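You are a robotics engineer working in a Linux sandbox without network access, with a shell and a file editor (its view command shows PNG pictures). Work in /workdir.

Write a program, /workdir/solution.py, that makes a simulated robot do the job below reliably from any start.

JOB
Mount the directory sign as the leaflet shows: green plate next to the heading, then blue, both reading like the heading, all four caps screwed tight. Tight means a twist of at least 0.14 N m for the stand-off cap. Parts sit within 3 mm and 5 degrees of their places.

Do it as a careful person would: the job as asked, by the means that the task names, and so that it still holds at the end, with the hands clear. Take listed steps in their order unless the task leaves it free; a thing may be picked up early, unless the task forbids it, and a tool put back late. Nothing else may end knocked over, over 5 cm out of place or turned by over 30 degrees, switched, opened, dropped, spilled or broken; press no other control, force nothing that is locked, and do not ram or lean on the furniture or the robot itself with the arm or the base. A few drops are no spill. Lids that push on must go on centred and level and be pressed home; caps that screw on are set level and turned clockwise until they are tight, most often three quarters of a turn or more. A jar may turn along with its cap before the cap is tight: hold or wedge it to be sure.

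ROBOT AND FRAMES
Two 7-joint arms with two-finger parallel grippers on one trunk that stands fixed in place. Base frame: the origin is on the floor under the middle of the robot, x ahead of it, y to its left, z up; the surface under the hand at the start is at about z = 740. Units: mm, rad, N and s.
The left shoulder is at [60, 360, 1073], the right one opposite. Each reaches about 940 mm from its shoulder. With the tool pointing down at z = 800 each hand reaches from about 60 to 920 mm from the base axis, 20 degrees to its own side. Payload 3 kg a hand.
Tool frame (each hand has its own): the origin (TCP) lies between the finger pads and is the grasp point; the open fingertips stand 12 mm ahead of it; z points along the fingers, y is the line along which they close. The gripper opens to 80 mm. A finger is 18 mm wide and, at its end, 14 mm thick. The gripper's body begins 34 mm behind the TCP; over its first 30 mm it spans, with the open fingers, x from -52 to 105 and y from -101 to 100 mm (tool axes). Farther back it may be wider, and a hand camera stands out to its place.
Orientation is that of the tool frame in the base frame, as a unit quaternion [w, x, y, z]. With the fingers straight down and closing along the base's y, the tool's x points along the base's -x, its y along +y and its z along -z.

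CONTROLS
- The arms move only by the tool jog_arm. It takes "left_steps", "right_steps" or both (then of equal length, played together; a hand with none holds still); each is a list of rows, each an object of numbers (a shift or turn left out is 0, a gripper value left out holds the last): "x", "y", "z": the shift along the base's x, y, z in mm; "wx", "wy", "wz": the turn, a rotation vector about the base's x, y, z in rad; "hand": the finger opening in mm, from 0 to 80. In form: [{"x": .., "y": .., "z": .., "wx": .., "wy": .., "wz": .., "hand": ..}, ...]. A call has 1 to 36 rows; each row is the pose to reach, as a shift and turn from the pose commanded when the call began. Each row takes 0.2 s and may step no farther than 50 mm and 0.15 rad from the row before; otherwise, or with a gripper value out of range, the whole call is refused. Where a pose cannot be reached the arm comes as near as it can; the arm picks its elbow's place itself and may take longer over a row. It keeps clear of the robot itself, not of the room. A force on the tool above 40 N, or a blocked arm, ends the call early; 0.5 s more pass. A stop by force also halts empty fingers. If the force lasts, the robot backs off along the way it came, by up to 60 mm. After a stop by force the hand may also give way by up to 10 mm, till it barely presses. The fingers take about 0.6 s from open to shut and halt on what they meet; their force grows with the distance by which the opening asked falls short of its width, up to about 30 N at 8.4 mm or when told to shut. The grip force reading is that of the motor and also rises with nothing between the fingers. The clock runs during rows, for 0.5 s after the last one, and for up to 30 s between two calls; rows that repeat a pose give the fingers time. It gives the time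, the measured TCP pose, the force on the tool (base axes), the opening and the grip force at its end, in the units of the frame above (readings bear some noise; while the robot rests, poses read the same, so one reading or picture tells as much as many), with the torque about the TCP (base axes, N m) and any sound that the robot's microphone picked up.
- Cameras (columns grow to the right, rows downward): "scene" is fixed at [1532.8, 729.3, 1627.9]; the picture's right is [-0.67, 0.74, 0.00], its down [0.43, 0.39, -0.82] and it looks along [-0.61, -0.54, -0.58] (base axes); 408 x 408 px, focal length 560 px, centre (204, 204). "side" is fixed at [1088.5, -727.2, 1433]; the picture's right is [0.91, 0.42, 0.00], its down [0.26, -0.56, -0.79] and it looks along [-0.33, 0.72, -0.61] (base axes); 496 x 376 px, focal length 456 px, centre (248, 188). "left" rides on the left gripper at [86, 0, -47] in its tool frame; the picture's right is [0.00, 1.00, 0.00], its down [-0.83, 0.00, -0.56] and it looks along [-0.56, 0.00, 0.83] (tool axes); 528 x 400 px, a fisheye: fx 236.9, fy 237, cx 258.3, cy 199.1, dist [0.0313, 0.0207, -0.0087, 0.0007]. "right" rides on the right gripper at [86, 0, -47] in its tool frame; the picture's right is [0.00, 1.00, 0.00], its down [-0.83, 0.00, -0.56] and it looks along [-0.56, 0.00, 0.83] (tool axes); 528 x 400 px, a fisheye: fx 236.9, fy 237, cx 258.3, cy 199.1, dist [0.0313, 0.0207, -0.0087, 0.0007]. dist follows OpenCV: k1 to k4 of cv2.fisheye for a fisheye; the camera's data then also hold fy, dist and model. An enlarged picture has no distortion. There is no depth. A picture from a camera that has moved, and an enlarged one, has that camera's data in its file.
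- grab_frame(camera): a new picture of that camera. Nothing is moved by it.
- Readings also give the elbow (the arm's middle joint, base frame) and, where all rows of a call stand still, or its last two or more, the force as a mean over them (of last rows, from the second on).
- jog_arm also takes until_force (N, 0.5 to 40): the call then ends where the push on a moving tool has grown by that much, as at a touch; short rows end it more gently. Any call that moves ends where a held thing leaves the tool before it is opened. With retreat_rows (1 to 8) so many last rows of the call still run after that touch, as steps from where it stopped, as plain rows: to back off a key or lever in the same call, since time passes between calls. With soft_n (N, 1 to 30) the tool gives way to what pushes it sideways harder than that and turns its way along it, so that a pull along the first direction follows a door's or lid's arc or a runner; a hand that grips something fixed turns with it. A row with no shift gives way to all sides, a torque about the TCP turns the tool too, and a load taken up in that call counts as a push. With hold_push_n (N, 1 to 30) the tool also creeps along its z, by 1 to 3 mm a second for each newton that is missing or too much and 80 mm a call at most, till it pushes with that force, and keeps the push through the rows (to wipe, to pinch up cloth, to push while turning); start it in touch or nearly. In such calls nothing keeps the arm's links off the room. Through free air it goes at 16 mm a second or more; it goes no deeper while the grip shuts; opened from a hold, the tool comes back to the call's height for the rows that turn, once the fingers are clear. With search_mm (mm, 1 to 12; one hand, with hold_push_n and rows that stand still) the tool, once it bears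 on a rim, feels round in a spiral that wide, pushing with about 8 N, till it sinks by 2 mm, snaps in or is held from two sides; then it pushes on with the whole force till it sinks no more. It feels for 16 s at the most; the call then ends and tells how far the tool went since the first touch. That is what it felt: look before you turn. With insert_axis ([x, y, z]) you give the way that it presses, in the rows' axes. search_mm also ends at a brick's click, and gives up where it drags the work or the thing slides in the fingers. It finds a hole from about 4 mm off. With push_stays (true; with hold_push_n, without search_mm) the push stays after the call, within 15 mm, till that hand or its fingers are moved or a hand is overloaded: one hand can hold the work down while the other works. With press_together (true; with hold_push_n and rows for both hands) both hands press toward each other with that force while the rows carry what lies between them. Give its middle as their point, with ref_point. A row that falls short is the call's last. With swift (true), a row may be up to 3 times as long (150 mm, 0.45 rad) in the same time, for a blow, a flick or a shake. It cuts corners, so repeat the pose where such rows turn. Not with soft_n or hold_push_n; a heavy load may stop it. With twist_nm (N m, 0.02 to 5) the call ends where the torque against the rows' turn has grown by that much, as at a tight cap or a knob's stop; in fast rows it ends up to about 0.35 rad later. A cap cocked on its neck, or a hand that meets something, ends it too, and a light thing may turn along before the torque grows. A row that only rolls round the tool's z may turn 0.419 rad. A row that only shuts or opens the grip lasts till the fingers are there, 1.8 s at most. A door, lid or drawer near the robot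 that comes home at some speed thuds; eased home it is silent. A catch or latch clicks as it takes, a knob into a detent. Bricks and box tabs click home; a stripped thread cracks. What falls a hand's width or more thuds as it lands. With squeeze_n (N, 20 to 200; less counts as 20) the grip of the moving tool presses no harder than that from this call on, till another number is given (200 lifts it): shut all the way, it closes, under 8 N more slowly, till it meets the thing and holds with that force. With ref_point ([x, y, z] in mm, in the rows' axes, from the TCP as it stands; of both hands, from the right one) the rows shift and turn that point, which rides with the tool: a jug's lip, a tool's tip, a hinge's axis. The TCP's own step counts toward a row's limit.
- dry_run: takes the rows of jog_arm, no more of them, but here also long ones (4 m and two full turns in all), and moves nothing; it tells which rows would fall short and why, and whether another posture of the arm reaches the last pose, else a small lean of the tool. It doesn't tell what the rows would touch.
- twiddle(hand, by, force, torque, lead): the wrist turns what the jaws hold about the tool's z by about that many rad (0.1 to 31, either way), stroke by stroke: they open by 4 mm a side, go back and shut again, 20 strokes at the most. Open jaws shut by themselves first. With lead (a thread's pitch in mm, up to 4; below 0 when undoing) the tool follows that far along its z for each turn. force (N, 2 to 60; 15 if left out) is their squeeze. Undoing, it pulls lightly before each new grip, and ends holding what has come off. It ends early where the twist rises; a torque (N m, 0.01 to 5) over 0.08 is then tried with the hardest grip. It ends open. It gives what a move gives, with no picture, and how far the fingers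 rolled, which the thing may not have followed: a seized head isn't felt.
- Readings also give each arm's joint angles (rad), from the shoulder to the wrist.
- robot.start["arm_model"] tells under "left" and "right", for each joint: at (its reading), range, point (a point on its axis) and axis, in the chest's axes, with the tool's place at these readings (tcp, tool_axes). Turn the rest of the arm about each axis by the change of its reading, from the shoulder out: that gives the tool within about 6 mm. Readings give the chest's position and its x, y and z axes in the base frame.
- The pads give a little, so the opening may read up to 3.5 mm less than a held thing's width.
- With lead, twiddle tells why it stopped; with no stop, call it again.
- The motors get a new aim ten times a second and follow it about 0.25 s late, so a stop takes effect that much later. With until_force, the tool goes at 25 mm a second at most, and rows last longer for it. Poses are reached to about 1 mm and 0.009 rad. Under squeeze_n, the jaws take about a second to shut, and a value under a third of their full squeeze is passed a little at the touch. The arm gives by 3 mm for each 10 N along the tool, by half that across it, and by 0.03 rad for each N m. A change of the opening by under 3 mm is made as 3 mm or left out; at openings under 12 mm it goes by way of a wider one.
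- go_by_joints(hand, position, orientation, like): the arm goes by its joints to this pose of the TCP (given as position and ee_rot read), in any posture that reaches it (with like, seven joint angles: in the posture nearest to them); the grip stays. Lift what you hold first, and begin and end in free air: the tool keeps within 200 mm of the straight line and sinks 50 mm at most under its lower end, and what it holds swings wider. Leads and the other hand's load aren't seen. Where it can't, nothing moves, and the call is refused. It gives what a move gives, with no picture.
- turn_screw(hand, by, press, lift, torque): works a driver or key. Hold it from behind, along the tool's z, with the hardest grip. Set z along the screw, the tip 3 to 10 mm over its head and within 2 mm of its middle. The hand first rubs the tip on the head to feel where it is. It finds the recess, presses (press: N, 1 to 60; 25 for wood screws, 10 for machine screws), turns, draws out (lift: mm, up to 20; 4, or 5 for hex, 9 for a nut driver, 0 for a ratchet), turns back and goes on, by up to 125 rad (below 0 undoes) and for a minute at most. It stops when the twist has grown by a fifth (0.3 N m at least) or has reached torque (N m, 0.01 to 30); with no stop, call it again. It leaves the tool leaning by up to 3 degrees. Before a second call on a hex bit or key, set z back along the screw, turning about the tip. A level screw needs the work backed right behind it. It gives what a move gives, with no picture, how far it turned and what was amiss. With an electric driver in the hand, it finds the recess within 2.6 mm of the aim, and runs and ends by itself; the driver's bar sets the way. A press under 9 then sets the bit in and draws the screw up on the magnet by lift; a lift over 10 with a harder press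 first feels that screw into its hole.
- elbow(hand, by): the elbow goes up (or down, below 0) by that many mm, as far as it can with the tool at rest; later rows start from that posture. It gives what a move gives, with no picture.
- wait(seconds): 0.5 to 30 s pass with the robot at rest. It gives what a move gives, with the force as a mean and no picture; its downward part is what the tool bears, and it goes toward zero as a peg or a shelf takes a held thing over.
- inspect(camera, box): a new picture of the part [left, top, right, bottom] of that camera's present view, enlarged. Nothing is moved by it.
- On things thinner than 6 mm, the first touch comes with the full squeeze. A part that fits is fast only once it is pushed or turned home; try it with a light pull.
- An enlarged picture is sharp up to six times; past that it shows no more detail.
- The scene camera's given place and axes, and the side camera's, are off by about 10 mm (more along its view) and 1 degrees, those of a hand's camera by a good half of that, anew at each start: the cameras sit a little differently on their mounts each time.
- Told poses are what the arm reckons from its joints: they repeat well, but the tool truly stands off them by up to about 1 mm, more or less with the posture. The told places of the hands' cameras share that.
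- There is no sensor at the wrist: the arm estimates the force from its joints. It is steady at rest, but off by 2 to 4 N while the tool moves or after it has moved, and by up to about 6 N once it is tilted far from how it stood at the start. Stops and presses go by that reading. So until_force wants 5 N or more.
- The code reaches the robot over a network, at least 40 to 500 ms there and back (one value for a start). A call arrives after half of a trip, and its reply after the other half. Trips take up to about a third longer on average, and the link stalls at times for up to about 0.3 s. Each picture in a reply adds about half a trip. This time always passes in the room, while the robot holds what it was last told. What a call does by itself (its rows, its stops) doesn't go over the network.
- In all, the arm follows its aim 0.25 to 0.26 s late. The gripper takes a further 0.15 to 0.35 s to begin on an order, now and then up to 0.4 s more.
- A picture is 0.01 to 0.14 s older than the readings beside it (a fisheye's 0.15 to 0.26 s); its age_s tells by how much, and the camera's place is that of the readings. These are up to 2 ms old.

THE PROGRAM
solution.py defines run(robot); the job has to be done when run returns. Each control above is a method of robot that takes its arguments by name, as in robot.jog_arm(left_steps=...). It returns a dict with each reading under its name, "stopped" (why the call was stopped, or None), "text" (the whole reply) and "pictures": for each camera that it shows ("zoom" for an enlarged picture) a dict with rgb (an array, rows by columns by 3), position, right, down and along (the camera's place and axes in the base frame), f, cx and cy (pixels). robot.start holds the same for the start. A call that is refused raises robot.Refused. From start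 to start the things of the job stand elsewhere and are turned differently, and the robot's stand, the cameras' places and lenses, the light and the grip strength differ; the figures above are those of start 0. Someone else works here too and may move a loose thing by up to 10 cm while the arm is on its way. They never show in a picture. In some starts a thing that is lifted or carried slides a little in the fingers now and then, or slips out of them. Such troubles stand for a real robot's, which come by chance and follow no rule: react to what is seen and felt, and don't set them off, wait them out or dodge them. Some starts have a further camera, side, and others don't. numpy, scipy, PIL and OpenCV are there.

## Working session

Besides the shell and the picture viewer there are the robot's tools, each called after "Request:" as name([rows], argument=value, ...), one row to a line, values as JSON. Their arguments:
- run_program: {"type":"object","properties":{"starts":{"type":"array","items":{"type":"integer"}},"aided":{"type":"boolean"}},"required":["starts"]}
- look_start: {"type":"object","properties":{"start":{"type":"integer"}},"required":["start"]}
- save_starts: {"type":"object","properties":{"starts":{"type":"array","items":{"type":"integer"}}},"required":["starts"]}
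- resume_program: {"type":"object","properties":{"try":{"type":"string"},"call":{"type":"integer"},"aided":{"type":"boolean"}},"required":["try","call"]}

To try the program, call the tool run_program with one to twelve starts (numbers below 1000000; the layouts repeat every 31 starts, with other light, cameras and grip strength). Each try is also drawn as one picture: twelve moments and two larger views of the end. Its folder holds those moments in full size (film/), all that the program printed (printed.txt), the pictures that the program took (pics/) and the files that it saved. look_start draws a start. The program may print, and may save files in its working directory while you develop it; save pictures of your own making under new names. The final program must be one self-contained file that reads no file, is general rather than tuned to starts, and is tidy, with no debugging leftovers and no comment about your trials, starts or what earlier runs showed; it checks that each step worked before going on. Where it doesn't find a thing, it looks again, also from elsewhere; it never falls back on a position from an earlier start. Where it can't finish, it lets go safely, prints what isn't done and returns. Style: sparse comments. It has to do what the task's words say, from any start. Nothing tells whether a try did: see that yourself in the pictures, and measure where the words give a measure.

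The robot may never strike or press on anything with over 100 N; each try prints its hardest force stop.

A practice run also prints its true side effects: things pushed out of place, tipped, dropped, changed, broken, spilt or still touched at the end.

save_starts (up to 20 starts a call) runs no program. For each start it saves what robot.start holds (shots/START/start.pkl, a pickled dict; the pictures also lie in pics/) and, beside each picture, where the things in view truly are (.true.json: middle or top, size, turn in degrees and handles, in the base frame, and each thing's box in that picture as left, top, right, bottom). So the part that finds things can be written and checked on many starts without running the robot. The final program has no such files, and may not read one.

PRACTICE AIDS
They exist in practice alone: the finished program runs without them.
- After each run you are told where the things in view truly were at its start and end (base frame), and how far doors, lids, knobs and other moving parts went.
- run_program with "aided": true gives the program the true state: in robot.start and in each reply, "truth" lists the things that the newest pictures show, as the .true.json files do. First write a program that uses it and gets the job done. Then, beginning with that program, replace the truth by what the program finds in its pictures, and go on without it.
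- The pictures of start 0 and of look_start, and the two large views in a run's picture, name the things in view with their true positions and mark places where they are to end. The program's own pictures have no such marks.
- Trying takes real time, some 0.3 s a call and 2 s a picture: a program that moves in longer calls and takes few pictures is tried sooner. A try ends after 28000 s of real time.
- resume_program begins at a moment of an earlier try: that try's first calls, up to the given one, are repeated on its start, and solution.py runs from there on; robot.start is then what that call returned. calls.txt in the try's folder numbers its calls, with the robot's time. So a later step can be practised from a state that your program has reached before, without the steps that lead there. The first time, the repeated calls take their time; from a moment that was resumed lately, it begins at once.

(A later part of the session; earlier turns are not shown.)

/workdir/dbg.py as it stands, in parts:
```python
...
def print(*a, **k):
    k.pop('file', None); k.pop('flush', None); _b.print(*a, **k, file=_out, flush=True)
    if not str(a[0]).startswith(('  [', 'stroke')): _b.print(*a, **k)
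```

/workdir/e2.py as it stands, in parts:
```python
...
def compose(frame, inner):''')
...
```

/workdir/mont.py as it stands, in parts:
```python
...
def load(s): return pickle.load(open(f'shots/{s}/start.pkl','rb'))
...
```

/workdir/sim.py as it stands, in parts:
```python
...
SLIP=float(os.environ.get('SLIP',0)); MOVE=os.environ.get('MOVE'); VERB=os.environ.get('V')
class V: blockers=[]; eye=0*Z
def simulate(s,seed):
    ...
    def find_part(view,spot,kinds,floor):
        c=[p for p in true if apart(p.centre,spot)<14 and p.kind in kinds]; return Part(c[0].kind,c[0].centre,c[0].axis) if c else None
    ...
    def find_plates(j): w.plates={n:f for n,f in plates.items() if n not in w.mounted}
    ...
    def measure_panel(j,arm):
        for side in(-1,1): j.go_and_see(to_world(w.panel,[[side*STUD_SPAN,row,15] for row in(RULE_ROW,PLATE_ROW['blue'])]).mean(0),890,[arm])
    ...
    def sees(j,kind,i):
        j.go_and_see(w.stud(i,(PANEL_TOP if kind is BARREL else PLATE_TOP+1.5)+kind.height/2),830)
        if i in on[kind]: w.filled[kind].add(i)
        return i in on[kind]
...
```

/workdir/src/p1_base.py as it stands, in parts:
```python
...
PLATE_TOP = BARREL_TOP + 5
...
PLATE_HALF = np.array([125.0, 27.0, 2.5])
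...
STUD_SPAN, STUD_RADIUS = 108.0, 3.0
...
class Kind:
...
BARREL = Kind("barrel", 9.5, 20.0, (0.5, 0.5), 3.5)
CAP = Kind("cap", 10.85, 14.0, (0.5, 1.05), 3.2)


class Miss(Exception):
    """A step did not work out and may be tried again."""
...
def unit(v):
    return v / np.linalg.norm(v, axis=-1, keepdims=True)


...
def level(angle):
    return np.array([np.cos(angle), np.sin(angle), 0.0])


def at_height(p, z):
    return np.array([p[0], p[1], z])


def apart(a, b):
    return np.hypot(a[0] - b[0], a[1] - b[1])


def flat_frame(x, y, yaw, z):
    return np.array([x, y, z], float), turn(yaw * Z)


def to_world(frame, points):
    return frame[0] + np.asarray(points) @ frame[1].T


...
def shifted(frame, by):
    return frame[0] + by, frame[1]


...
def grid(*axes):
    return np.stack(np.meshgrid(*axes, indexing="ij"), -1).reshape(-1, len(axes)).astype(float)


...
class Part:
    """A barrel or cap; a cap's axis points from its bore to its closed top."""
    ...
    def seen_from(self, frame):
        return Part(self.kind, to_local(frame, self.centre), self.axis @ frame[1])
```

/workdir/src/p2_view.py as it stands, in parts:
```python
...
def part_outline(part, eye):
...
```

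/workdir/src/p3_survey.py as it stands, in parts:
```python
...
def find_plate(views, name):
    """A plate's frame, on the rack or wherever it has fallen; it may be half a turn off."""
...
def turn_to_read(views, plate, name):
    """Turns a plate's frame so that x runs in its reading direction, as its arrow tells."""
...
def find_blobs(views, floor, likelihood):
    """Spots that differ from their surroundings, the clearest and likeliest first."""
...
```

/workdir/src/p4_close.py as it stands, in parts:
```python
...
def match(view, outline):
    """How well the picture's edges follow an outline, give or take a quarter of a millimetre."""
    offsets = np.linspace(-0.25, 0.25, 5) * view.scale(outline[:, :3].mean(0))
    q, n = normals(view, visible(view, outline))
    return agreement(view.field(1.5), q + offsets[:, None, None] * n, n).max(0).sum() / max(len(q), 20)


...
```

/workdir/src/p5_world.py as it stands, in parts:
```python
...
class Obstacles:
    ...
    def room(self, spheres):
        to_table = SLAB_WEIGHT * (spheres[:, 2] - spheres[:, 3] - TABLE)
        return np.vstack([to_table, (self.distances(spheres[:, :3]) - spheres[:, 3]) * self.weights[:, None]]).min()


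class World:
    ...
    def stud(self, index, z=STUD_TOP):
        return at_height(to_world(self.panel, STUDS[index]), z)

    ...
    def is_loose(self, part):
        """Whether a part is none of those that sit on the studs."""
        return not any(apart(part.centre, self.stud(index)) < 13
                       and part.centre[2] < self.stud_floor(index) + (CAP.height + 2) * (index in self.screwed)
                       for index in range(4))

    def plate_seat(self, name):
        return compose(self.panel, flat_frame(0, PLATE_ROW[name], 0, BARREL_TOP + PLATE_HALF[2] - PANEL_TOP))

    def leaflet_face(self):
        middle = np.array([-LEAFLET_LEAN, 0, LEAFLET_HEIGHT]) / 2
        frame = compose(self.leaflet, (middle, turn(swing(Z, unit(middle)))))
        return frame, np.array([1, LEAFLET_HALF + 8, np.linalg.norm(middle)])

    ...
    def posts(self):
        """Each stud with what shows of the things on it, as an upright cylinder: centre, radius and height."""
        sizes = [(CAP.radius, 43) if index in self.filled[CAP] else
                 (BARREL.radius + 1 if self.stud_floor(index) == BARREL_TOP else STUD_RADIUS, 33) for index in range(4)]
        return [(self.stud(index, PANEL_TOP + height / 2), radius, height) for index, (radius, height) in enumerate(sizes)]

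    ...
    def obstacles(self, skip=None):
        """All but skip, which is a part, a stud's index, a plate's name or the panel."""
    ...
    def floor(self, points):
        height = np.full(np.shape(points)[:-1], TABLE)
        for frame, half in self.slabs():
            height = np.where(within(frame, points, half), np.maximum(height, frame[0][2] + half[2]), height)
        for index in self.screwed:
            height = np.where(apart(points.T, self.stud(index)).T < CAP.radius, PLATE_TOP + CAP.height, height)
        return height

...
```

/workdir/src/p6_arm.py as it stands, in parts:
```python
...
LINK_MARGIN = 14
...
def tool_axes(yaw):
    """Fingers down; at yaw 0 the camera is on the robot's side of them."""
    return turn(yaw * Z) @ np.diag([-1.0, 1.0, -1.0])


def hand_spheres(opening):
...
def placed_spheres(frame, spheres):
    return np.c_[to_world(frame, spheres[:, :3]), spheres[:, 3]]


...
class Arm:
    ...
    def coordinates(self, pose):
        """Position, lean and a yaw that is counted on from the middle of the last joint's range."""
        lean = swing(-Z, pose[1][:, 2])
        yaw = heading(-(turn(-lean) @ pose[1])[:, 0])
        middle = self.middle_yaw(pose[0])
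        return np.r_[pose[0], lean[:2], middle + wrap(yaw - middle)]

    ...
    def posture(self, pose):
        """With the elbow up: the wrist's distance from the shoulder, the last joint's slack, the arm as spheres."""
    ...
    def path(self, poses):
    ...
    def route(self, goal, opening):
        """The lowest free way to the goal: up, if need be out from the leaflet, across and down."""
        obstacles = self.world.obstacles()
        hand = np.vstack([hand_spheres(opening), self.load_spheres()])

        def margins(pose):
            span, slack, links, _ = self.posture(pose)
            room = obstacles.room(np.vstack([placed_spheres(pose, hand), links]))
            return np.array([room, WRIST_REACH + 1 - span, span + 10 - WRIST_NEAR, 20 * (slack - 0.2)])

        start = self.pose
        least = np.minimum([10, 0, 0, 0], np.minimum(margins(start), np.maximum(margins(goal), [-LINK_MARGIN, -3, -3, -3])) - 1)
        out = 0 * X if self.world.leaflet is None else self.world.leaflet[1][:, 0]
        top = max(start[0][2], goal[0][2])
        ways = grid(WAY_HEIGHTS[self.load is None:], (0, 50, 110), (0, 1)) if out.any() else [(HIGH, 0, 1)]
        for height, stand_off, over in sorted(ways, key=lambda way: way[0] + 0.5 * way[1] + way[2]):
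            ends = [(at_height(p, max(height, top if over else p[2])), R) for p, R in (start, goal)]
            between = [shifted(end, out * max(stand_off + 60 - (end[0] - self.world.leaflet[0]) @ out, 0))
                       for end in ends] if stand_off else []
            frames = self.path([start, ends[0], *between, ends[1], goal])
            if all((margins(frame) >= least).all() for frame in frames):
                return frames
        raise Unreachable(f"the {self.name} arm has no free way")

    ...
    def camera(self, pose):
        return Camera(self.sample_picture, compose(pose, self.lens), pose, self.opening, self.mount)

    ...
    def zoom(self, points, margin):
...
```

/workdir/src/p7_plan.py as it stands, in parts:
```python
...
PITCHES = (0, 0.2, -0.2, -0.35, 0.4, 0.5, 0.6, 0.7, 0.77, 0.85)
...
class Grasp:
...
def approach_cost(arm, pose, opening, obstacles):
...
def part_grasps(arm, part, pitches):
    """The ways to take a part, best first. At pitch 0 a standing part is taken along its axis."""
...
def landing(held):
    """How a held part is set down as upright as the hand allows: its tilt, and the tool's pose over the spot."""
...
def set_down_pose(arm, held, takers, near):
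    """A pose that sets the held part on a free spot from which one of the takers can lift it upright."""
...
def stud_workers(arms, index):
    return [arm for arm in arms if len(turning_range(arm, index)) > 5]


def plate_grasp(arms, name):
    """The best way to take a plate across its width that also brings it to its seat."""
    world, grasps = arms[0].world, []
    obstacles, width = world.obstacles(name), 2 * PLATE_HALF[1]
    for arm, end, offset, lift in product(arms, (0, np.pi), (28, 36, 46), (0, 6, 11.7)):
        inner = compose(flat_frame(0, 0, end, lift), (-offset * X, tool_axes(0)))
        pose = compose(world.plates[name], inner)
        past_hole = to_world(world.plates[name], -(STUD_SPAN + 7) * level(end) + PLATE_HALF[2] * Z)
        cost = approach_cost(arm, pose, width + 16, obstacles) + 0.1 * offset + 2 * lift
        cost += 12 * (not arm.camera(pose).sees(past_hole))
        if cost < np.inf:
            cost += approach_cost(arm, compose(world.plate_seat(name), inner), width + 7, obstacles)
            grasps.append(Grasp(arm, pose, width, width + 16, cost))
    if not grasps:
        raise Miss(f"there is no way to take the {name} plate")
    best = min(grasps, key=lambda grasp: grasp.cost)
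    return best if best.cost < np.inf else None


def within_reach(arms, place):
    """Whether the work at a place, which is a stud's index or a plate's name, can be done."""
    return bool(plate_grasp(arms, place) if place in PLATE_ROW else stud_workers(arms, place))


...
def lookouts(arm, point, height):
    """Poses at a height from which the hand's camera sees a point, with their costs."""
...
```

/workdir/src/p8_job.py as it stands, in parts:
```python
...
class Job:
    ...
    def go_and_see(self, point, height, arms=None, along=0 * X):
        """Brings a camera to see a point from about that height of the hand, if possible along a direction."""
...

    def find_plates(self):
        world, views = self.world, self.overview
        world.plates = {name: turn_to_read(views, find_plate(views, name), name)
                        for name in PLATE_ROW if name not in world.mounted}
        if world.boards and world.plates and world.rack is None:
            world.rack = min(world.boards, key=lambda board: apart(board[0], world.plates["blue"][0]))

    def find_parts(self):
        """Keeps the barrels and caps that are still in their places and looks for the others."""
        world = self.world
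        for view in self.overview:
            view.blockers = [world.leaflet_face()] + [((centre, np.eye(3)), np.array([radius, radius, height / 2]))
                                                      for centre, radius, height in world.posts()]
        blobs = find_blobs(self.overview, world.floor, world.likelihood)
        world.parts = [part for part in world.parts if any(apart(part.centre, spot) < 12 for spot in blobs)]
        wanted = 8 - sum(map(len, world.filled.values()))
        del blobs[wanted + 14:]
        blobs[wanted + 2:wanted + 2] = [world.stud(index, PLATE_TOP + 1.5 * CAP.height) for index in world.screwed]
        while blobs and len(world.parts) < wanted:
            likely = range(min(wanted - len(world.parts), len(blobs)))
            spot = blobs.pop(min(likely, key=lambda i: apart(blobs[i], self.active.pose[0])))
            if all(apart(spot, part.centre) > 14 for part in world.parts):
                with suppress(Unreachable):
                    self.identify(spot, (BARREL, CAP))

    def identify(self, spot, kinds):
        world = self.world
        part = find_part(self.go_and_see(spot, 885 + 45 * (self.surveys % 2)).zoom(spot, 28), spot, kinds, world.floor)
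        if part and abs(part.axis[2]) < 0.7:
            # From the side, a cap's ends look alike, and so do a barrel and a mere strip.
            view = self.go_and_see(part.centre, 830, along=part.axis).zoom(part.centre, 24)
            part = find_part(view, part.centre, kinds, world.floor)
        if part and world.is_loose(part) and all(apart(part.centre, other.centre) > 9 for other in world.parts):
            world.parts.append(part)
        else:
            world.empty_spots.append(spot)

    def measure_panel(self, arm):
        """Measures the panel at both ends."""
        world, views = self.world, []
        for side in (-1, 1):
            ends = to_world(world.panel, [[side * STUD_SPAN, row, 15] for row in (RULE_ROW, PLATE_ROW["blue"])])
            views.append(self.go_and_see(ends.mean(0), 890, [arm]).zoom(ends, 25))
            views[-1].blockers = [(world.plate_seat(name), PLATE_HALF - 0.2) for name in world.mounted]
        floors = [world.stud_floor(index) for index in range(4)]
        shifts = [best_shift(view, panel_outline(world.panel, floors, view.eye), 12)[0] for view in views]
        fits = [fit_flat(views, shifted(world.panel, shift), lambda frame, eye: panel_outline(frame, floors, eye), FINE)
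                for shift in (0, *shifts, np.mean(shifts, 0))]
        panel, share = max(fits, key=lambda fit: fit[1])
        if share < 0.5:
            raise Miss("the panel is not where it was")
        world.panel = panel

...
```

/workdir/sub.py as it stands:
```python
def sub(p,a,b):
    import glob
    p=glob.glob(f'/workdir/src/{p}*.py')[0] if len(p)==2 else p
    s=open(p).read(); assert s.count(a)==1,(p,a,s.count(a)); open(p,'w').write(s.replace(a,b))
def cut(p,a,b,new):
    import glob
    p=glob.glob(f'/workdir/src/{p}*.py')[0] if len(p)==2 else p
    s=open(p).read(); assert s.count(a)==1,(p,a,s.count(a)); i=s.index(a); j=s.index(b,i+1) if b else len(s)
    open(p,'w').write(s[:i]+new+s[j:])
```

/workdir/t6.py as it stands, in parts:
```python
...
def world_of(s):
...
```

```bash
cd /workdir && cp -r src src_024 && cat > e10.py <<'E'
from sub import *
cut('p8','    def find_plates(self):','    def measure_panel(self, arm):','''    def find_plates(self):
        world, views = self.world, self.overview
        world.plates = {}
        world.plates = {name: world.resting(turn_to_read(views, find_plate(views, name), name))
                        for name in PLATE_ROW if name not in world.mounted}
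        if world.boards and world.plates and world.rack is None:
            world.rack = min(world.boards, key=lambda board: apart(board[0], world.plates["blue"][0]))

    def find_parts(self):
        """Keeps the barrels and caps that are still in their places, if not too many, and looks for the others."""
        world = self.world
        for view in self.overview:
            view.blockers = [world.leaflet_face()] + [((centre, np.eye(3)), np.array([radius, radius, height / 2]))
                                                      for centre, radius, height in world.posts()]
        blobs = find_blobs(self.overview, world.floor, world.likelihood)
        world.parts = [part for part in world.parts
                       if world.missing(part.kind) >= 0 and any(apart(part.centre, spot) < 12 for spot in blobs)]
        loose = 8 - sum(map(len, world.filled.values()))
        del blobs[loose + 14:]
        blobs[loose + 2:loose + 2] = [world.stud(index, PLATE_TOP + 1.5 * CAP.height) for index in world.screwed]
        while blobs and (missing := sum(max(world.missing(kind), 0) for kind in KINDS)):
            spot = blobs.pop(np.argmin([apart(blob, self.active.pose[0]) for blob in blobs[:missing]]))
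            if all(apart(spot, part.centre) > 14 for part in world.parts):
                with suppress(Unreachable):
                    self.identify(spot, KINDS)

    def identify(self, spot, kinds):
        world = self.world
        view = self.go_and_see(spot, 885 + 45 * (self.surveys % 2)).zoom(spot, 28)
        part = find_part(view, spot, kinds, world.floor)
        lies = part and abs(part.axis[2]) < 0.7
        if lies or part and match(view, part_outline(part, view.eye)) < 0.75:
            # From the side, a cap's ends look alike, and a lying barrel is much like a strip or a standing cap.
            along = part.axis if lies else unit(np.cross(part.centre - view.eye, Z))
            view = self.go_and_see(part.centre, 830, along=along).zoom(part.centre, 24)
            part = find_part(view, part.centre, kinds, world.floor)
        if part and world.is_loose(part) and all(apart(part.centre, other.centre) > 9 for other in world.parts):
            world.parts.append(part)
        else:
            world.empty_spots.append(spot)

''')
sub('p1','''CAP = Kind("cap", 10.85, 14.0, (0.5, 1.05), 3.2)
''','''CAP = Kind("cap", 10.85, 14.0, (0.5, 1.05), 3.2)
KINDS = BARREL, CAP
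''')
sub('p5','''    def plate_seat(self, name):''','''    def missing(self, kind):
        return 4 - len(self.filled[kind]) - sum(part.kind is kind for part in self.parts)

    def resting(self, plate):
        """A plate's frame, raised a little if it sinks into what lies under it."""
        underside = to_world(plate, grid(range(-120, 121, 10), (-22, 0, 22), [-PLATE_HALF[2]]))
        return shifted(plate, np.clip((self.floor(underside) - underside[:, 2]).max(), 0, 4) * Z)

    def plate_seat(self, name):''')
cut('p7','    for arm, end, offset, lift in product(arms, (0, np.pi), (28','def within_reach','''    for offsets, play in ((28, 36, 46), 16), ((12, 28, 44, 60, 75), 8):
        for arm, end, offset, lift in product(arms, (0, np.pi), offsets, (0, 6, 11.7)):
            inner = compose(flat_frame(0, 0, end, lift), (-offset * X, tool_axes(0)))
            pose = compose(world.plates[name], inner)
            past_hole = to_world(world.plates[name], -(STUD_SPAN + 7) * level(end) + PLATE_HALF[2] * Z)
            cost = approach_cost(arm, pose, width + play, obstacles) + 0.1 * offset + 2 * lift
            cost += 12 * (not arm.camera(pose).sees(past_hole))
            if cost < np.inf:
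                cost += approach_cost(arm, compose(world.plate_seat(name), inner), width + 7, obstacles)
                grasps.append(Grasp(arm, pose, width, width + play, cost))
        if grasps:
            best = min(grasps, key=lambda grasp: grasp.cost)
            return best if best.cost < np.inf else None
    raise Miss(f"there is no way to take the {name} plate")


''')
E
python3 e10.py && ./mk d && cat sim.py | head -150
```

```text
2080 solution.py
"""Kinematic dry run of the job with ideal sight: finds dead ends of the planning."""
import t6,dev,sys,os,time,copy
from t6 import *
G=dev.__dict__
SLIP=float(os.environ.get('SLIP',0)); MOVE=os.environ.get('MOVE'); VERB=os.environ.get('V')
class V: blockers=[]; eye=0*Z
def simulate(s,seed):
    rs=np.random.RandomState(s+1000*seed); w,A=world_of(s); link=A[0].link; link.state=dict(link.state); ev=[]
    w.parts=[Part(p.kind,p.centre+rs.randn(3)*[1.5,1.5,0],p.axis) for p in w.parts]; w.leaflet=nudged(w.leaflet,rs.randn(6)*[1.5,1.5,0,0,0,.004]); w.panel=nudged(w.panel,rs.randn(6)*[1.5,1.5,0,0,0,.004])
    true=list(w.parts); plates=dict(w.plates); on={BARREL:set(),CAP:set()}; S=dict(drag=None,index=None,laid=set()); p00=w.panel
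    J=Job.__new__(Job); J.world,J.arms,J.active,J.surveys,J.overview,J.places,J.way_back=w,A,A[0],0,[],[],None
    def setpose(a,pose):
        link.state[a.name+'_position']=pose[0].copy(); link.state[a.name+'_ee_rot']=np.roll(Rotation.from_matrix(pose[1]).as_quat(),1); link.state[a.name+'_elbow']=a.posture(pose)[3]; link.state[a.name+'_ft_force']=0*Z; a.aim=pose
    def settle(p,scatter=0):
        for _ in range(200):
            c=p.centre+rs.randn(3)*[scatter,scatter,0]; ring=np.array([13*level(t) for t in np.arange(8)*np.pi/4]); f=w.floor(c+ring); ob=w.obstacles()
            if not scatter or (np.ptp(f)==0 and ob.distances(at_height(c,f[0]+10)[None])[ob.weights==1].min()>12): break
            scatter+=1
        ax=p.axis*(np.sign(p.axis[2]) if p.kind is BARREL and abs(p.axis[2])>.1 else 1); t=np.arccos(np.clip(ax[2],-1,1))
        if scatter and rs.rand()<.3: ax=level(rs.rand()*6.28)
        else: ax=Z.copy() if t<np.arctan2(p.kind.radius,p.kind.height/2) else -Z if t>2.5 else unit(at_height(ax,0))
        q=Part(p.kind,c,ax); q.centre=at_height(c,w.floor(c)+q.half_height); true.append(q); return q
    def jog(a,steps,opening=None,**k):
        start=a.aim
        for st in steps[::max(len(steps)//4,1)]:
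            if isinstance(a.load,Part) and rs.rand()<SLIP and 'until_force' not in k and opening is None:
                setpose(a,stepped(start,st)); q=settle(a.load.placed(a.pose),6); ev.append(f'drop{q.centre.round()}t{np.degrees(q.tilt):.0f}'); a.load=None; w.lost_at=a.pose[0]; raise Miss('slip')
        goal=stepped(start,steps[-1]); sp=a.posture(goal)[0]
        if sp>721: ev.append(f'SPAN{sp:.0f}')
        setpose(a,goal)
        if opening is not None: link.state[a.name+'_opening']=opening
        return False
    Arm.jog=jog; Arm.zoom=lambda *a:V(); Arm.frame=lambda *a:V()
    def grip(a,width,give=0): a.width=width-1; link.state[a.name+'_opening']=a.width
    Arm.grip=grip; Arm.slips_round=lambda a:True
    def find_part(view,spot,kinds,floor):
        c=[p for p in true if apart(p.centre,spot)<14 and p.kind in kinds]; return Part(c[0].kind,c[0].centre,c[0].axis) if c else None
    G['find_part']=find_part; G['find_held']=lambda v,e:e; G['find_stud']=lambda v,tip,f:tip; G['measure_plate']=lambda v,p,*a:p
    def drag(arms,places,crowded):
        g,i,sh=PD(arms,places,crowded); S['drag']=i,sh; ev.append(f'<{g.arm.name[0]}{i} {sh[0]:.0f},{sh[1]:.0f}>'); return g,i,sh
    G['plan_drag']=drag
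    def survey(j):
        aside=35*level(2.4*j.surveys)*(j.surveys>0); j.surveys+=1
        if S['drag']: i,sh=S['drag']; w.panel=nudged(dragged(w.panel,i,sh)[-1],rs.randn(6)*[1,1,0,0,0,.00015*np.linalg.norm(sh)]); S['drag']=None
        for a in sorted(A,key=lambda a:a is not j.active):
            for x,y in SURVEY_STOPS: j.move(a,(np.array([x,a.side*y,HIGH])+aside,tool_axes(0)),80)
    def find_parts(j):
        w.parts=[p for p in w.parts if any(apart(p.centre,q.centre)<3 for q in true)]
        for q in list(true):
            if all(apart(p.centre,q.centre)>14 for p in w.parts):
                with suppress(Unreachable): j.identify(q.centre,(BARREL,CAP))
    def find_plates(j): w.plates={n:f for n,f in plates.items() if n not in w.mounted}
    Job.survey,Job.find_parts,Job.find_plates=survey,find_parts,find_plates
    def measure_panel(j,arm):
        for side in(-1,1): j.go_and_see(to_world(w.panel,[[side*STUD_SPAN,row,15] for row in(RULE_ROW,PLATE_ROW['blue'])]).mean(0),890,[arm])
    Job.measure_panel=measure_panel
    def sees(j,kind,i):
        j.go_and_see(w.stud(i,(PANEL_TOP if kind is BARREL else PLATE_TOP+1.5)+kind.height/2),830)
        if i in on[kind]: w.filled[kind].add(i)
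        return i in on[kind]
    Job.sees_on_stud=sees
    def sees_mounted(j,n): j.go_and_see(w.plate_seat(n)[0],930,along=Z); return n in S['laid']
    Job.sees_mounted=sees_mounted
    def close_on(j,g):
        CO(j,g); true[:]=[p for p in true if np.linalg.norm(p.centre-g.pose[0])>14 or g.width<10 or g.width>40]
    Job.close_on=close_on
    def release(a,opening):
        if isinstance(a.load,Part):
            p=a.load.placed(a.pose); i=[i for i in range(4) if apart(p.centre,w.stud(i))<3]
            if i: on[p.kind].add(i[0]); ev.append(f'{p.kind.name[0]}{i[0]}{a.name[0]}')
            else: q=settle(p); ev.append(f'set{a.name[0]}{q.centre.round().astype(int)}'+(f't{np.degrees(q.tilt):.0f}' if q.tilt>.1 else ''))
        elif a.load is not None: S['laid'].add(a.load[0]); ev.append(a.load[0]+a.name[0])
        a.load=None; link.state[a.name+'_opening']=opening
    Arm.release=release
    def tighten(j,i): on[CAP].add(i); TI(j,i)
    Job.tighten=tighten
    if MOVE:
        q=true.pop(rs.randint(8)); w.parts.remove(q); q=settle(q,50); ev.append(f'moved{q.centre.round()}')
    if os.environ.get('HEM'):
        for kind in BARREL,CAP:
            q=[p for p in true if p.kind is kind][0]; true.remove(q)
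            for _ in range(300):
                near=to_local(w.panel,q.centre); i=int(np.argmax(np.abs(near[:2])-PANEL_HALF)); loc=np.r_[rs.uniform(-1,1,2)*PANEL_HALF,0]
                ax=Z.copy() if rs.rand()<.5 else level(rs.rand()*6.28); al=abs(ax@w.panel[1][:,i])
                loc[i]=np.sign(near[i])*(PANEL_HALF[i]+kind.height/2*al+kind.radius*np.sqrt(1-al*al)+rs.rand()); p=Part(kind,to_world(w.panel,loc),ax); p.centre[2]=TABLE+p.half_height
                if w.obstacles('panel').distances(at_height(p.centre,744)[None]).min()>13: break
            true.append(p); w.parts.append(p); ev.append(f'hem{p.centre.round()}t{np.degrees(p.tilt):.0f}')
    w.parts=[]; bad=[]; G['print']=lambda *a:(ev.append('!'+a[0][11:][-42:]) if 'slip' not in a[0] else 0)
    t0=time.time()
    try: J.run(); ok='ok'
    except Stuck as e: ok='STUCK'
    ev=[e for e,_ in groupby(ev)]
    odd=ok!='ok' or any(e[0] in '!S' for e in ev)
    print(s,seed,ok,f'{time.time()-t0:.0f}s','turn %.0f'%np.degrees(step_between(p00,w.panel)[5]),'sets',sum(e[:3]=='set' for e in ev),'drags',sum(e[0]=='<' for e in ev),' '.join(ev) if odd or VERB else '',flush=True)
    del G['print']; return w,A,true
PD,CO,TI=plan_drag,Job.close_on,Job.tighten
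if __name__=='__main__':
    for seed in map(int,os.environ.get('SEEDS','0').split()):
        for s in map(int,sys.argv[1:]): simulate(s,seed)
```

```bash
cd /workdir && python3 --version && sed -i "s/G\['find_part'\]=find_part;/G['find_part']=find_part; G['match']=lambda *a:1;/" sim.py && (timeout 500 python3 sim.py 24 28 5 6 | cut -c1-300 & SLIP=0.012 MOVE=1 timeout 500 python3 sim.py 7 10 11 | cut -c1-300; wait)
```

```text
Python 3.13.15
7 0 ok 5s turn 0 sets 2 drags 0 
10 0 STUCK 23s turn 13 sets 0 drags 1 moved[460. 238. 750.] b2l drop[625.  79. 750.]t90 b0l drop[613. 149. 756.]t0 <r2 -55,-95> b3r !ng a barrel: the left arm has no free way.
11 0 ok 7s turn 0 sets 3 drags 0 
24 0 ok 32s turn -78 sets 5 drags 5 
28 0 ok 6s turn 0 sets 4 drags 0 
5 0 ok 10s turn 2 sets 3 drags 1 
6 0 ok 9s turn 23 sets 1 drags 2 
```

```bash
cd /workdir && ls runs/024_start117; grep -h "DRAG\|find_panel" runs/024_start117/trace.txt | cut -c1-190 | head -40
```

```text
calls.txt
film
film.png
log.pkl
pics
printed.txt
solution.py
trace.txt
  [14 t22] #0 find_panel [0, 1, 2, 3, 4, 5] [801.3  -73.24 756.8 ] yaw 22.39 tilt 0.0  (1.9s)
  [89 t178] DRAG [1, 3, 'green', 'blue', 3, 1, 2, 0] right 0 [ 20.   -34.64   0.  ] tilt 0.0 expect (812.7-92j) 30.2
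  [111 t215] #29 find_panel [36, 37, 38, 39, 40, 41] [812.93 -89.1  756.8 ] yaw 30.36 tilt 0.0  (1.7s)
  [111 t215] DRAG [1, 3, 'green', 'blue', 3, 1, 2, 0] right 2 [-140.   -0.    0.] tilt 0.0 expect (705.3-117.9j) 10.0
  [133 t266] #33 find_panel [43, 44, 45, 46, 47, 48] [ 710.6  -126.28  756.8 ] yaw 5.89 tilt 0.0  (1.8s)
  [133 t266] DRAG [1, 3, 'green', 'blue', 3, 1, 2, 0] right 3 [-28.28 -28.28   0.  ] tilt 0.0 expect (689.2-140.5j) -1.4
  [155 t313] #37 find_panel [50, 51, 52, 53, 54, 55] [ 689.43 -139.95  756.8 ] yaw -1.45 tilt 0.0  (1.7s)
  [239 t482] #53 find_panel [71, 72, 73, 74, 75, 76] [ 690.63 -140.11  756.8 ] yaw -1.37 tilt 0.0  (1.6s)
  [260 t531] #61 find_panel [78, 79, 80, 81, 82, 83] [ 689.42 -140.31  756.8 ] yaw -1.33 tilt 0.0  (1.9s)
  [277 t564] #69 find_panel [85, 86, 87, 88, 89, 90] [ 689.53 -140.09  756.8 ] yaw -1.54 tilt 0.0  (1.9s)
  [297 t612] #77 find_panel [92, 93, 94, 95, 96, 97] [ 690.22 -140.36  756.8 ] yaw -1.40 tilt 0.0  (1.9s)
  [314 t647] #85 find_panel [99, 100, 101, 102, 103, 104] [ 689.37 -140.24  756.8 ] yaw -1.49 tilt 0.0  (1.8s)
  [332 t686] #93 find_panel [106, 107, 108, 109, 110, 111] [ 690.84 -140.23  756.8 ] yaw -1.39 tilt 0.0  (1.9s)
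  [352 t734] #101 find_panel [113, 114, 115, 116, 117, 118] [ 689.54 -140.4   756.8 ] yaw -1.35 tilt 0.0  (1.9s)
  [557 t1115] DRAG [2, 0] right 2 [51.96 30.    0.  ] tilt 0.3 expect (742.7-112.5j) -2.2
  [578 t1153] #126 find_panel [145, 146, 147, 148, 149, 150] [ 739.2  -114.28  756.8 ] yaw -2.47 tilt 0.0  (1.9s)
```

```bash
cd /workdir && cat > t59.py <<'E'
import os; os.environ.update(SLIP='0.012',MOVE='1')
import sim,traceback
from sim import *
r0=Arm.route; n=[0]
def route(a,goal,op):
    try: return r0(a,goal,op)
    except Unreachable:
        n[0]+=1
        if n[0]<4:
            import builtins; builtins.print('ROUTE',a.name,a.coordinates(a.pose),a.coordinates(goal),op,a.load,[f.name for f in traceback.extract_stack()[-6:]], a.world.leaflet[0],a.world.leaflet[1][:,0], a.cost(goal,op,a.world.obstacles()))
        raise
Arm.route=route
simulate(10,0)
E
python3 t59.py | cut -c1-400
```

```text
ROUTE left [ 420.  450. 1090.    0.    0.    0.] [460.02 237.48 801.28   0.19  -0.05  -1.83] 80.0 None ['fetch', 'shift_part', 'pick', 'move', 'travel', 'route'] [487.69 -67.49 741.  ] [1. 0. 0.] 0.0
ROUTE left [ 420.  450. 1090.    0.    0.    0.] [460.02 237.48 801.28   0.19  -0.05  -1.83] 80.0 None ['fetch', 'shift_part', 'pick', 'move', 'travel', 'route'] [487.69 -67.49 741.  ] [1. 0. 0.] 0.0
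ROUTE left [ 420.  450. 1090.    0.    0.    0.] [460.02 237.48 801.28   0.19  -0.05  -1.83] 80.0 None ['fetch', 'shift_part', 'pick', 'move', 'travel', 'route'] [487.69 -67.49 741.  ] [1. 0. 0.] 0.0
10 0 STUCK 21s turn 13 sets 0 drags 1 moved[460. 238. 750.] b2l drop[625.  79. 750.]t90 b0l drop[613. 149. 756.]t0 <r2 -55,-95> b3r !ng a barrel: the left arm has no free way.
```

```bash
cd /workdir && cat > t59.py <<'E'
import os; os.environ.update(SLIP='0.012',MOVE='1')
import sim,traceback,builtins
from sim import *
r0=Arm.route; n=[0]
def route(a,goal,op):
    try: return r0(a,goal,op)
    except Unreachable:
        ob=a.world.obstacles(); hand=hand_spheres(op)
        for h in (830,920,1075):
            st=a.pose; ends=[(at_height(p,max(h,p[2])),R) for p,R in(st,goal)]
            for f in a.path([st,*ends,goal]):
                sp,sl,li,_=a.posture(f); builtins.print(h,a.coordinates(f),round(sp),round(sl,2),round(ob.room(placed_spheres(f,hand))),round(ob.room(li)))
        sys.exit()
Arm.route=route
simulate(10,0)
E
python3 t59.py | cut -c1-200
```

```text
830 [ 422.5   436.72 1073.75    0.01   -0.     -0.11] 350 2.39 78 217
830 [ 425.    423.44 1057.5     0.02   -0.01   -0.23] 339 2.45 77 201
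830 [ 427.5   410.15 1041.25    0.04   -0.01   -0.34] 330 2.52 76 186
830 [ 430.    396.87 1025.      0.05   -0.01   -0.46] 322 2.58 77 170
830 [ 432.51  383.59 1008.75    0.06   -0.02   -0.57] 315 2.64 78 163
830 [435.01 370.31 992.5    0.07  -0.02  -0.69] 310 2.7 85 160
830 [437.51 357.02 976.25   0.08  -0.02  -0.8 ] 306 2.76 104 143
830 [440.01 343.74 960.     0.1   -0.03  -0.92] 303 2.77 101 126
830 [442.51 330.46 943.75   0.11  -0.03  -1.03] 303 2.69 94 109
830 [445.01 317.18 927.5    0.12  -0.03  -1.15] 304 2.61 87 93
830 [447.51 303.89 911.25   0.13  -0.04  -1.26] 306 2.53 82 78
830 [450.01 290.61 895.     0.14  -0.04  -1.37] 311 2.45 77 63
830 [452.52 277.33 878.75   0.16  -0.04  -1.49] 317 2.37 72 48
830 [455.02 264.05 862.5    0.17  -0.05  -1.6 ] 324 2.28 56 33
830 [457.52 250.77 846.25   0.18  -0.05  -1.72] 333 2.2 42 19
830 [460.02 237.48 830.     0.19  -0.05  -1.83] 344 2.11 29 4
830 [460.02 237.48 801.28   0.19  -0.05  -1.83] 351 2.11 26 12
920 [ 422.5   436.72 1079.38    0.01   -0.     -0.11] 353 2.39 82 223
920 [ 425.    423.44 1068.75    0.02   -0.01   -0.23] 346 2.46 85 213
920 [ 427.5   410.15 1058.12    0.04   -0.01   -0.34] 339 2.52 88 203
920 [ 430.    396.87 1047.5     0.05   -0.01   -0.46] 333 2.58 93 193
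920 [ 432.51  383.59 1036.88    0.06   -0.02   -0.57] 328 2.65 98 183
920 [ 435.01  370.31 1026.25    0.07   -0.02   -0.69] 325 2.71 104 185
920 [ 437.51  357.02 1015.62    0.08   -0.02   -0.8 ] 322 2.77 110 171
920 [ 440.01  343.74 1005.      0.1    -0.03   -0.92] 320 2.77 103 156
920 [442.51 330.46 994.38   0.11  -0.03  -1.03] 319 2.69 96 141
920 [445.01 317.18 983.75   0.12  -0.03  -1.15] 319 2.61 90 126
920 [447.51 303.89 973.12   0.13  -0.04  -1.26] 320 2.53 82 111
920 [450.01 290.61 962.5    0.14  -0.04  -1.37] 322 2.45 77 97
920 [452.52 277.33 951.88   0.16  -0.04  -1.49] 326 2.37 73 84
920 [455.02 264.05 941.25   0.17  -0.05  -1.6 ] 330 2.28 68 71
920 [457.52 250.77 930.62   0.18  -0.05  -1.72] 335 2.2 62 57
920 [460.02 237.48 920.     0.19  -0.05  -1.83] 341 2.11 54 45
920 [460.02 237.48 890.32   0.19  -0.05  -1.83] 339 2.11 45 30
920 [460.02 237.48 860.64   0.19  -0.05  -1.83] 340 2.11 35 16
920 [460.02 237.48 830.96   0.19  -0.05  -1.83] 344 2.11 29 5
920 [460.02 237.48 801.28   0.19  -0.05  -1.83] 351 2.11 26 12
1075 [ 422.5   436.72 1089.06    0.01   -0.     -0.11] 359 2.39 89 232
1075 [ 425.    423.44 1088.12    0.02   -0.01   -0.23] 357 2.46 98 232
1075 [ 427.5   410.15 1087.19    0.04   -0.01   -0.34] 356 2.52 108 232
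1075 [ 430.    396.87 1086.25    0.05   -0.01   -0.46] 356 2.59 119 231
1075 [ 432.51  383.59 1085.31    0.06   -0.02   -0.57] 356 2.66 129 231
1075 [ 435.01  370.31 1084.38    0.07   -0.02   -0.69] 356 2.72 140 231
1075 [ 437.51  357.02 1083.44    0.08   -0.02   -0.8 ] 358 2.79 152 223
1075 [ 440.01  343.74 1082.5     0.1    -0.03   -0.92] 360 2.77 146 215
1075 [ 442.51  330.46 1081.56    0.11   -0.03   -1.03] 362 2.69 140 207
1075 [ 445.01  317.18 1080.62    0.12   -0.03   -1.15] 365 2.61 135 199
1075 [ 447.51  303.89 1079.69    0.13   -0.04   -1.26] 369 2.53 130 191
1075 [ 450.01  290.61 1078.75    0.14   -0.04   -1.37] 373 2.45 127 188
1075 [ 452.52  277.33 1077.81    0.16   -0.04   -1.49] 377 2.37 124 186
1075 [ 455.02  264.05 1076.88    0.17   -0.05   -1.6 ] 382 2.28 122 184
1075 [ 457.52  250.77 1075.94    0.18   -0.05   -1.72] 388 2.2 120 183
1075 [ 460.02  237.48 1075.      0.19   -0.05   -1.83] 394 2.11 112 182
1075 [ 460.02  237.48 1044.59    0.19   -0.05   -1.83] 379 2.11 94 153
1075 [ 460.02  237.48 1014.17    0.19   -0.05   -1.83] 366 2.11 72 127
1075 [460.02 237.48 983.76   0.19  -0.05  -1.83] 356 2.11 66 100
1075 [460.02 237.48 953.35   0.19  -0.05  -1.83] 347 2.11 60 74
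1075 [460.02 237.48 922.94   0.19  -0.05  -1.83] 342 2.11 55 48
1075 [460.02 237.48 892.52   0.19  -0.05  -1.83] 339 2.11 45 31
1075 [460.02 237.48 862.11   0.19  -0.05  -1.83] 339 2.11 36 17
1075 [460.02 237.48 831.7    0.19  -0.05  -1.83] 343 2.11 29 5
1075 [460.02 237.48 801.28   0.19  -0.05  -1.83] 351 2.11 26 12
```

```bash
cd /workdir && cat > e11.py <<'E'
from sub import *
sub('p6','''        least = np.minimum([10, 0, 0, 0], np.minimum(margins(start), np.maximum(margins(goal), [-LINK_MARGIN, -3, -3, -3])) - 1)
''','''        at_ends = np.minimum(margins(start), np.maximum(margins(goal), [-LINK_MARGIN, -3, -3, -3]))
''')
sub('p6','''        for height, stand_off, over in sorted(ways, key=lambda way: way[0] + 0.5 * way[1] + way[2]):
''','''        for room, (height, stand_off, over) in product((10, 2), sorted(ways, key=lambda way: np.dot(way, [1, 0.5, 1]))):
''')
sub('p6','''            if all((margins(frame) >= least).all() for frame in frames):
                return frames
''','''            if all((margins(frame) >= np.minimum(at_ends - 1, [room, 0, 0, 0])).all() for frame in frames):
                return frames
        self.setbacks.append(goal)
''')
E
python3 e11.py && ./mk d && (SLIP=0.012 MOVE=1 timeout 560 python3 sim.py $(seq 0 2 30) > o0.txt & SLIP=0.012 MOVE=1 timeout 560 python3 sim.py $(seq 1 2 29) > o1.txt; wait); cat o0.txt o1.txt | cut -c1-330
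```

```text
2081 solution.py
0 0 ok 11s turn 0 sets 5 drags 0 
2 0 ok 12s turn 0 sets 5 drags 0 
4 0 ok 11s turn 0 sets 4 drags 0 
6 0 ok 14s turn 21 sets 3 drags 2 
8 0 ok 3s turn 0 sets 0 drags 0 
10 0 ok 22s turn 13 sets 5 drags 1 
12 0 ok 21s turn 11 sets 7 drags 1 
14 0 ok 8s turn 0 sets 4 drags 0 
16 0 ok 6s turn 0 sets 2 drags 0 
18 0 ok 10s turn 0 sets 4 drags 0 
20 0 ok 11s turn 0 sets 4 drags 0 
22 0 ok 15s turn -3 sets 6 drags 2 
24 0 ok 38s turn -73 sets 7 drags 5 
26 0 ok 22s turn 18 sets 7 drags 1 
28 0 ok 13s turn 0 sets 7 drags 0 
30 0 ok 9s turn 0 sets 2 drags 0 
1 0 ok 6s turn 0 sets 2 drags 0 
3 0 ok 4s turn 0 sets 1 drags 0 
5 0 ok 11s turn 2 sets 3 drags 1 
7 0 ok 5s turn 0 sets 2 drags 0 
9 0 ok 27s turn -51 sets 7 drags 5 
11 0 ok 7s turn 0 sets 3 drags 0 
13 0 ok 29s turn 0 sets 5 drags 2 
15 0 ok 24s turn 0 sets 8 drags 0 
17 0 ok 14s turn 0 sets 5 drags 0 
19 0 STUCK 14s turn 0 sets 2 drags 0 moved[ 310. -161.  751.] drop[493. 140. 767.]t0 setr[526 274 756] b3r b1r setr[ 541 -222  756] b2l b0r greenl bluel drop[ 572. -122.  747.]t0 ! a cap: no cap is found that can be taken.
21 0 ok 5s turn 0 sets 2 drags 0 
23 0 ok 23s turn 5 sets 7 drags 1 
25 0 STUCK 22s turn 43 sets 3 drags 4 moved[929. 217. 747.] <r3 -5,-19> <l2 -21,77> setl[655 240 756] <l3 49,-49> b3l b1l b2l <l2 -87,23> setl[580 360 756] b0l greenr bluer setl[805 240 753] ! a cap: no cap is found that can be taken.
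27 0 ok 26s turn 12 sets 9 drags 1 
29 0 ok 10s turn 0 sets 2 drags 0 
```

```bash
cd /workdir && cat > t60.py <<'E'
from t6 import *
for s in (19,25):
    w,A=world_of(s); print(s,w.leaflet[0],w.leaflet[1][:,0],w.panel[0],[b[0][:2] for b in w.boards]); print([(p.kind.name[0],*p.centre[:2].round()) for p in w.parts])
E
python3 t60.py | sed 's/np.float64//g' | cut -c1-400; grep -l "not where it was" runs/02[234]*/printed.txt | wc -l; grep -c "not where it was" runs/02[234]*/printed.txt | grep -v ":0"
```

```text
19 [814.  70. 741.] [-1. -0.  0.] [596.  106.  756.8] [array([650., 375.]), array([ 642., -278.])]
[('b', (540.0), (-99.0)), ('b', (701.0), (-248.0)), ('b', (722.0), (-367.0)), ('b', (743.0), (-207.0)), ('c', (340.0), (-130.0)), ('c', (509.0), (-174.0)), ('c', (596.0), (-209.0)), ('c', (611.0), (-264.0))]
25 [525.99  26.68 741.  ] [1.   0.02 0.  ] [707.   -4.  756.8] [array([ 700., -275.]), array([700., 335.])]
[('b', (539.0), (351.0)), ('b', (599.0), (224.0)), ('b', (659.0), (191.0)), ('b', (733.0), (393.0)), ('c', (760.0), (290.0)), ('c', (761.0), (230.0)), ('c', (839.0), (214.0)), ('c', (903.0), (215.0))]
9
runs/022_start80/printed.txt:1
runs/022_start82/printed.txt:1
runs/022_start85/printed.txt:1
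runs/022_start88/printed.txt:1
runs/023_start102/printed.txt:1
runs/023_start111/printed.txt:1
runs/023_start93/printed.txt:1
runs/023_start96/printed.txt:1
runs/024_start114/printed.txt:1
```

```bash
cd /workdir && cat > t60.py <<'E'
from t6 import *
import pickle
d=pickle.load(open('shots/19/start.pkl','rb')); print(d['arm_model']['right']['range'])
w,A=world_of(19); w.parts=[]
for y in (-60,-100,-130,-160,-200,-240):
    row=[]
    for x in (270,290,305,320,340,360):
        p=Part(CAP,np.array([x,y,747.]),Z); w.parts=[p]
        g=[part_grasps(a,p,PITCHES) for a in A]; g0=[part_grasps(a,p,[0]) for a in A]
        ok=False
        for gs in g:
            for gr in gs[:60:6][:6]:
                if set_down_pose(gr.arm,p.seen_from(gr.pose),A,p.centre) is not None: ok=True;break
        row.append(f"{x}:{len(g[0])},{len(g[1])}/{len(g0[0])},{len(g0[1])} {int(ok)} sp{A[1].posture((p.centre+8*Z,tool_axes(0)))[0]:.0f}")
    print(y,' | '.join(row))
E
python3 t60.py | cut -c1-300
```

```text
[[-2.86234, 2.86234], [-1.72788, 1.72788], [-2.86234, 2.86234], [0.10472, 3.03687], [-2.86234, 2.86234], [-0.57596, 3.12414], [-3.64774, 2.07694]]
-60 270:0,0/0,0 0 sp299 | 290:0,0/0,0 0 sp310 | 305:0,114/0,0 1 sp319 | 320:43,114/0,0 1 sp328 | 340:148,115/20,0 1 sp341 | 360:148,114/20,0 1 sp354
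-100 270:0,0/0,0 0 sp437 | 290:0,0/0,0 0 sp449 | 305:0,109/0,0 1 sp291 | 320:0,111/0,0 1 sp301 | 340:157,113/20,0 1 sp314 | 360:157,117/20,0 1 sp328
-130 270:0,0/0,0 0 sp415 | 290:0,0/0,0 0 sp428 | 305:0,107/0,0 1 sp438 | 320:0,110/0,0 1 sp449 | 340:0,110/0,0 1 sp296 | 360:159,115/20,0 1 sp310
-160 270:0,0/0,0 0 sp394 | 290:0,0/0,0 0 sp408 | 305:0,104/0,0 1 sp419 | 320:0,105/0,0 1 sp431 | 340:0,109/0,0 1 sp446 | 360:158,110/19,0 1 sp294
-200 270:0,0/0,0 0 sp369 | 290:0,0/0,0 0 sp384 | 305:0,86/0,0 1 sp396 | 320:0,97/0,0 1 sp409 | 340:0,106/0,0 1 sp425 | 360:0,107/0,0 1 sp442
-240 270:0,0/0,0 0 sp348 | 290:0,0/0,0 0 sp365 | 305:0,73/0,0 1 sp377 | 320:0,82/0,0 1 sp390 | 340:0,97/0,0 1 sp408 | 360:0,104/0,0 1 sp426
```

Request:
look_start(start=19)

```text
t: 0.0
left_position: [619.3, 246.2, 1058.9]
left_ee_rot: [0.0, 0.0, 1.0, 0.0]
left_ft_force: [0.0, 0.0, 0.0]
left_torque: [0.0, 0.0, 0.0]
left_opening: 80.0
left_grip_force: 0.0
left_joint angles: [0.117, 0.08, 0.086, 2.002, -0.007, 1.061, 0.206]
left_elbow: [165.1, 339.9, 1381.0]
right_position: [497.6, -278.9, 1019.0]
right_ee_rot: [0.0, 0.0, 1.0, 0.0]
right_ft_force: [0.0, 0.0, 0.0]
right_torque: [0.0, 0.0, 0.0]
right_opening: 80.0
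right_grip_force: 0.0
right_joint angles: [0.106, -0.241, 0.075, 2.48, 0.023, 0.902, 0.166]
right_elbow: [64.1, -352.8, 1400.0]
chest position: [0.1, 0.0, 1073.0]
chest axes: [[1.0, 0.0, 0.0], [0.0, 1.0, 0.0], [0.0, 0.0, 1.0]]
pictures: runs/025_start19/pics/000_scene.png, runs/025_start19/pics/000_right.png, runs/025_start19/pics/000_left.png, runs/025_start19/pics/000_side.png
```

```bash
cd /workdir && cat > t59.py <<'E'
import os; os.environ.update(SLIP='0.012',MOVE='1')
import sim,traceback,builtins
from sim import *
w,A,true=simulate(19,0)
print([(p.kind.name,p.centre) for p in true],[(p.kind.name,p.centre) for p in w.parts])
p=true[0]; w.parts=[p]
for a in A:
    print(a.name,[len(lookouts(a,p.centre,h)) for h in(885,930,945,990,1035,1080)],len(part_grasps(a,p,PITCHES)))
    gs=part_grasps(a,p,PITCHES)
    for g in gs[:60:6]:
        print(round(g.cost,1),a.coordinates(g.pose),landing(p.seen_from(g.pose))[0], set_down_pose(a,p.seen_from(g.pose),A,p.centre) is not None)
print([stud_workers(A,i)[0].name for i in range(4)],w.tight)
E
python3 t59.py | cut -c1-400
```

```text
19 0 STUCK 17s turn 0 sets 2 drags 0 moved[ 310. -161.  751.] drop[493. 140. 767.]t0 setr[526 274 756] b3r b1r setr[ 541 -222  756] b2l b0r greenl bluel drop[ 572. -122.  747.]t0 ! a cap: no cap is found that can be taken.
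[('cap', array([ 310.5 , -160.64,  750.85]))] []
left [0, 0, 0, 0, 0, 0] 0
right [0, 0, 0, 17, 17, 17] 16
1.5 [ 311.13 -160.92  756.28    0.08    0.18   -0.42] 1.5707963267948968 True
4.5 [ 312.56 -161.56  757.14    0.29    0.64   -0.42] 1.5707963267948968 True
5.1 [ 311.31 -158.84  757.     -0.55    0.25    1.15] 0.5436459430051419 True
['left', 'left', 'left', 'left'] {0, 1, 2}
```

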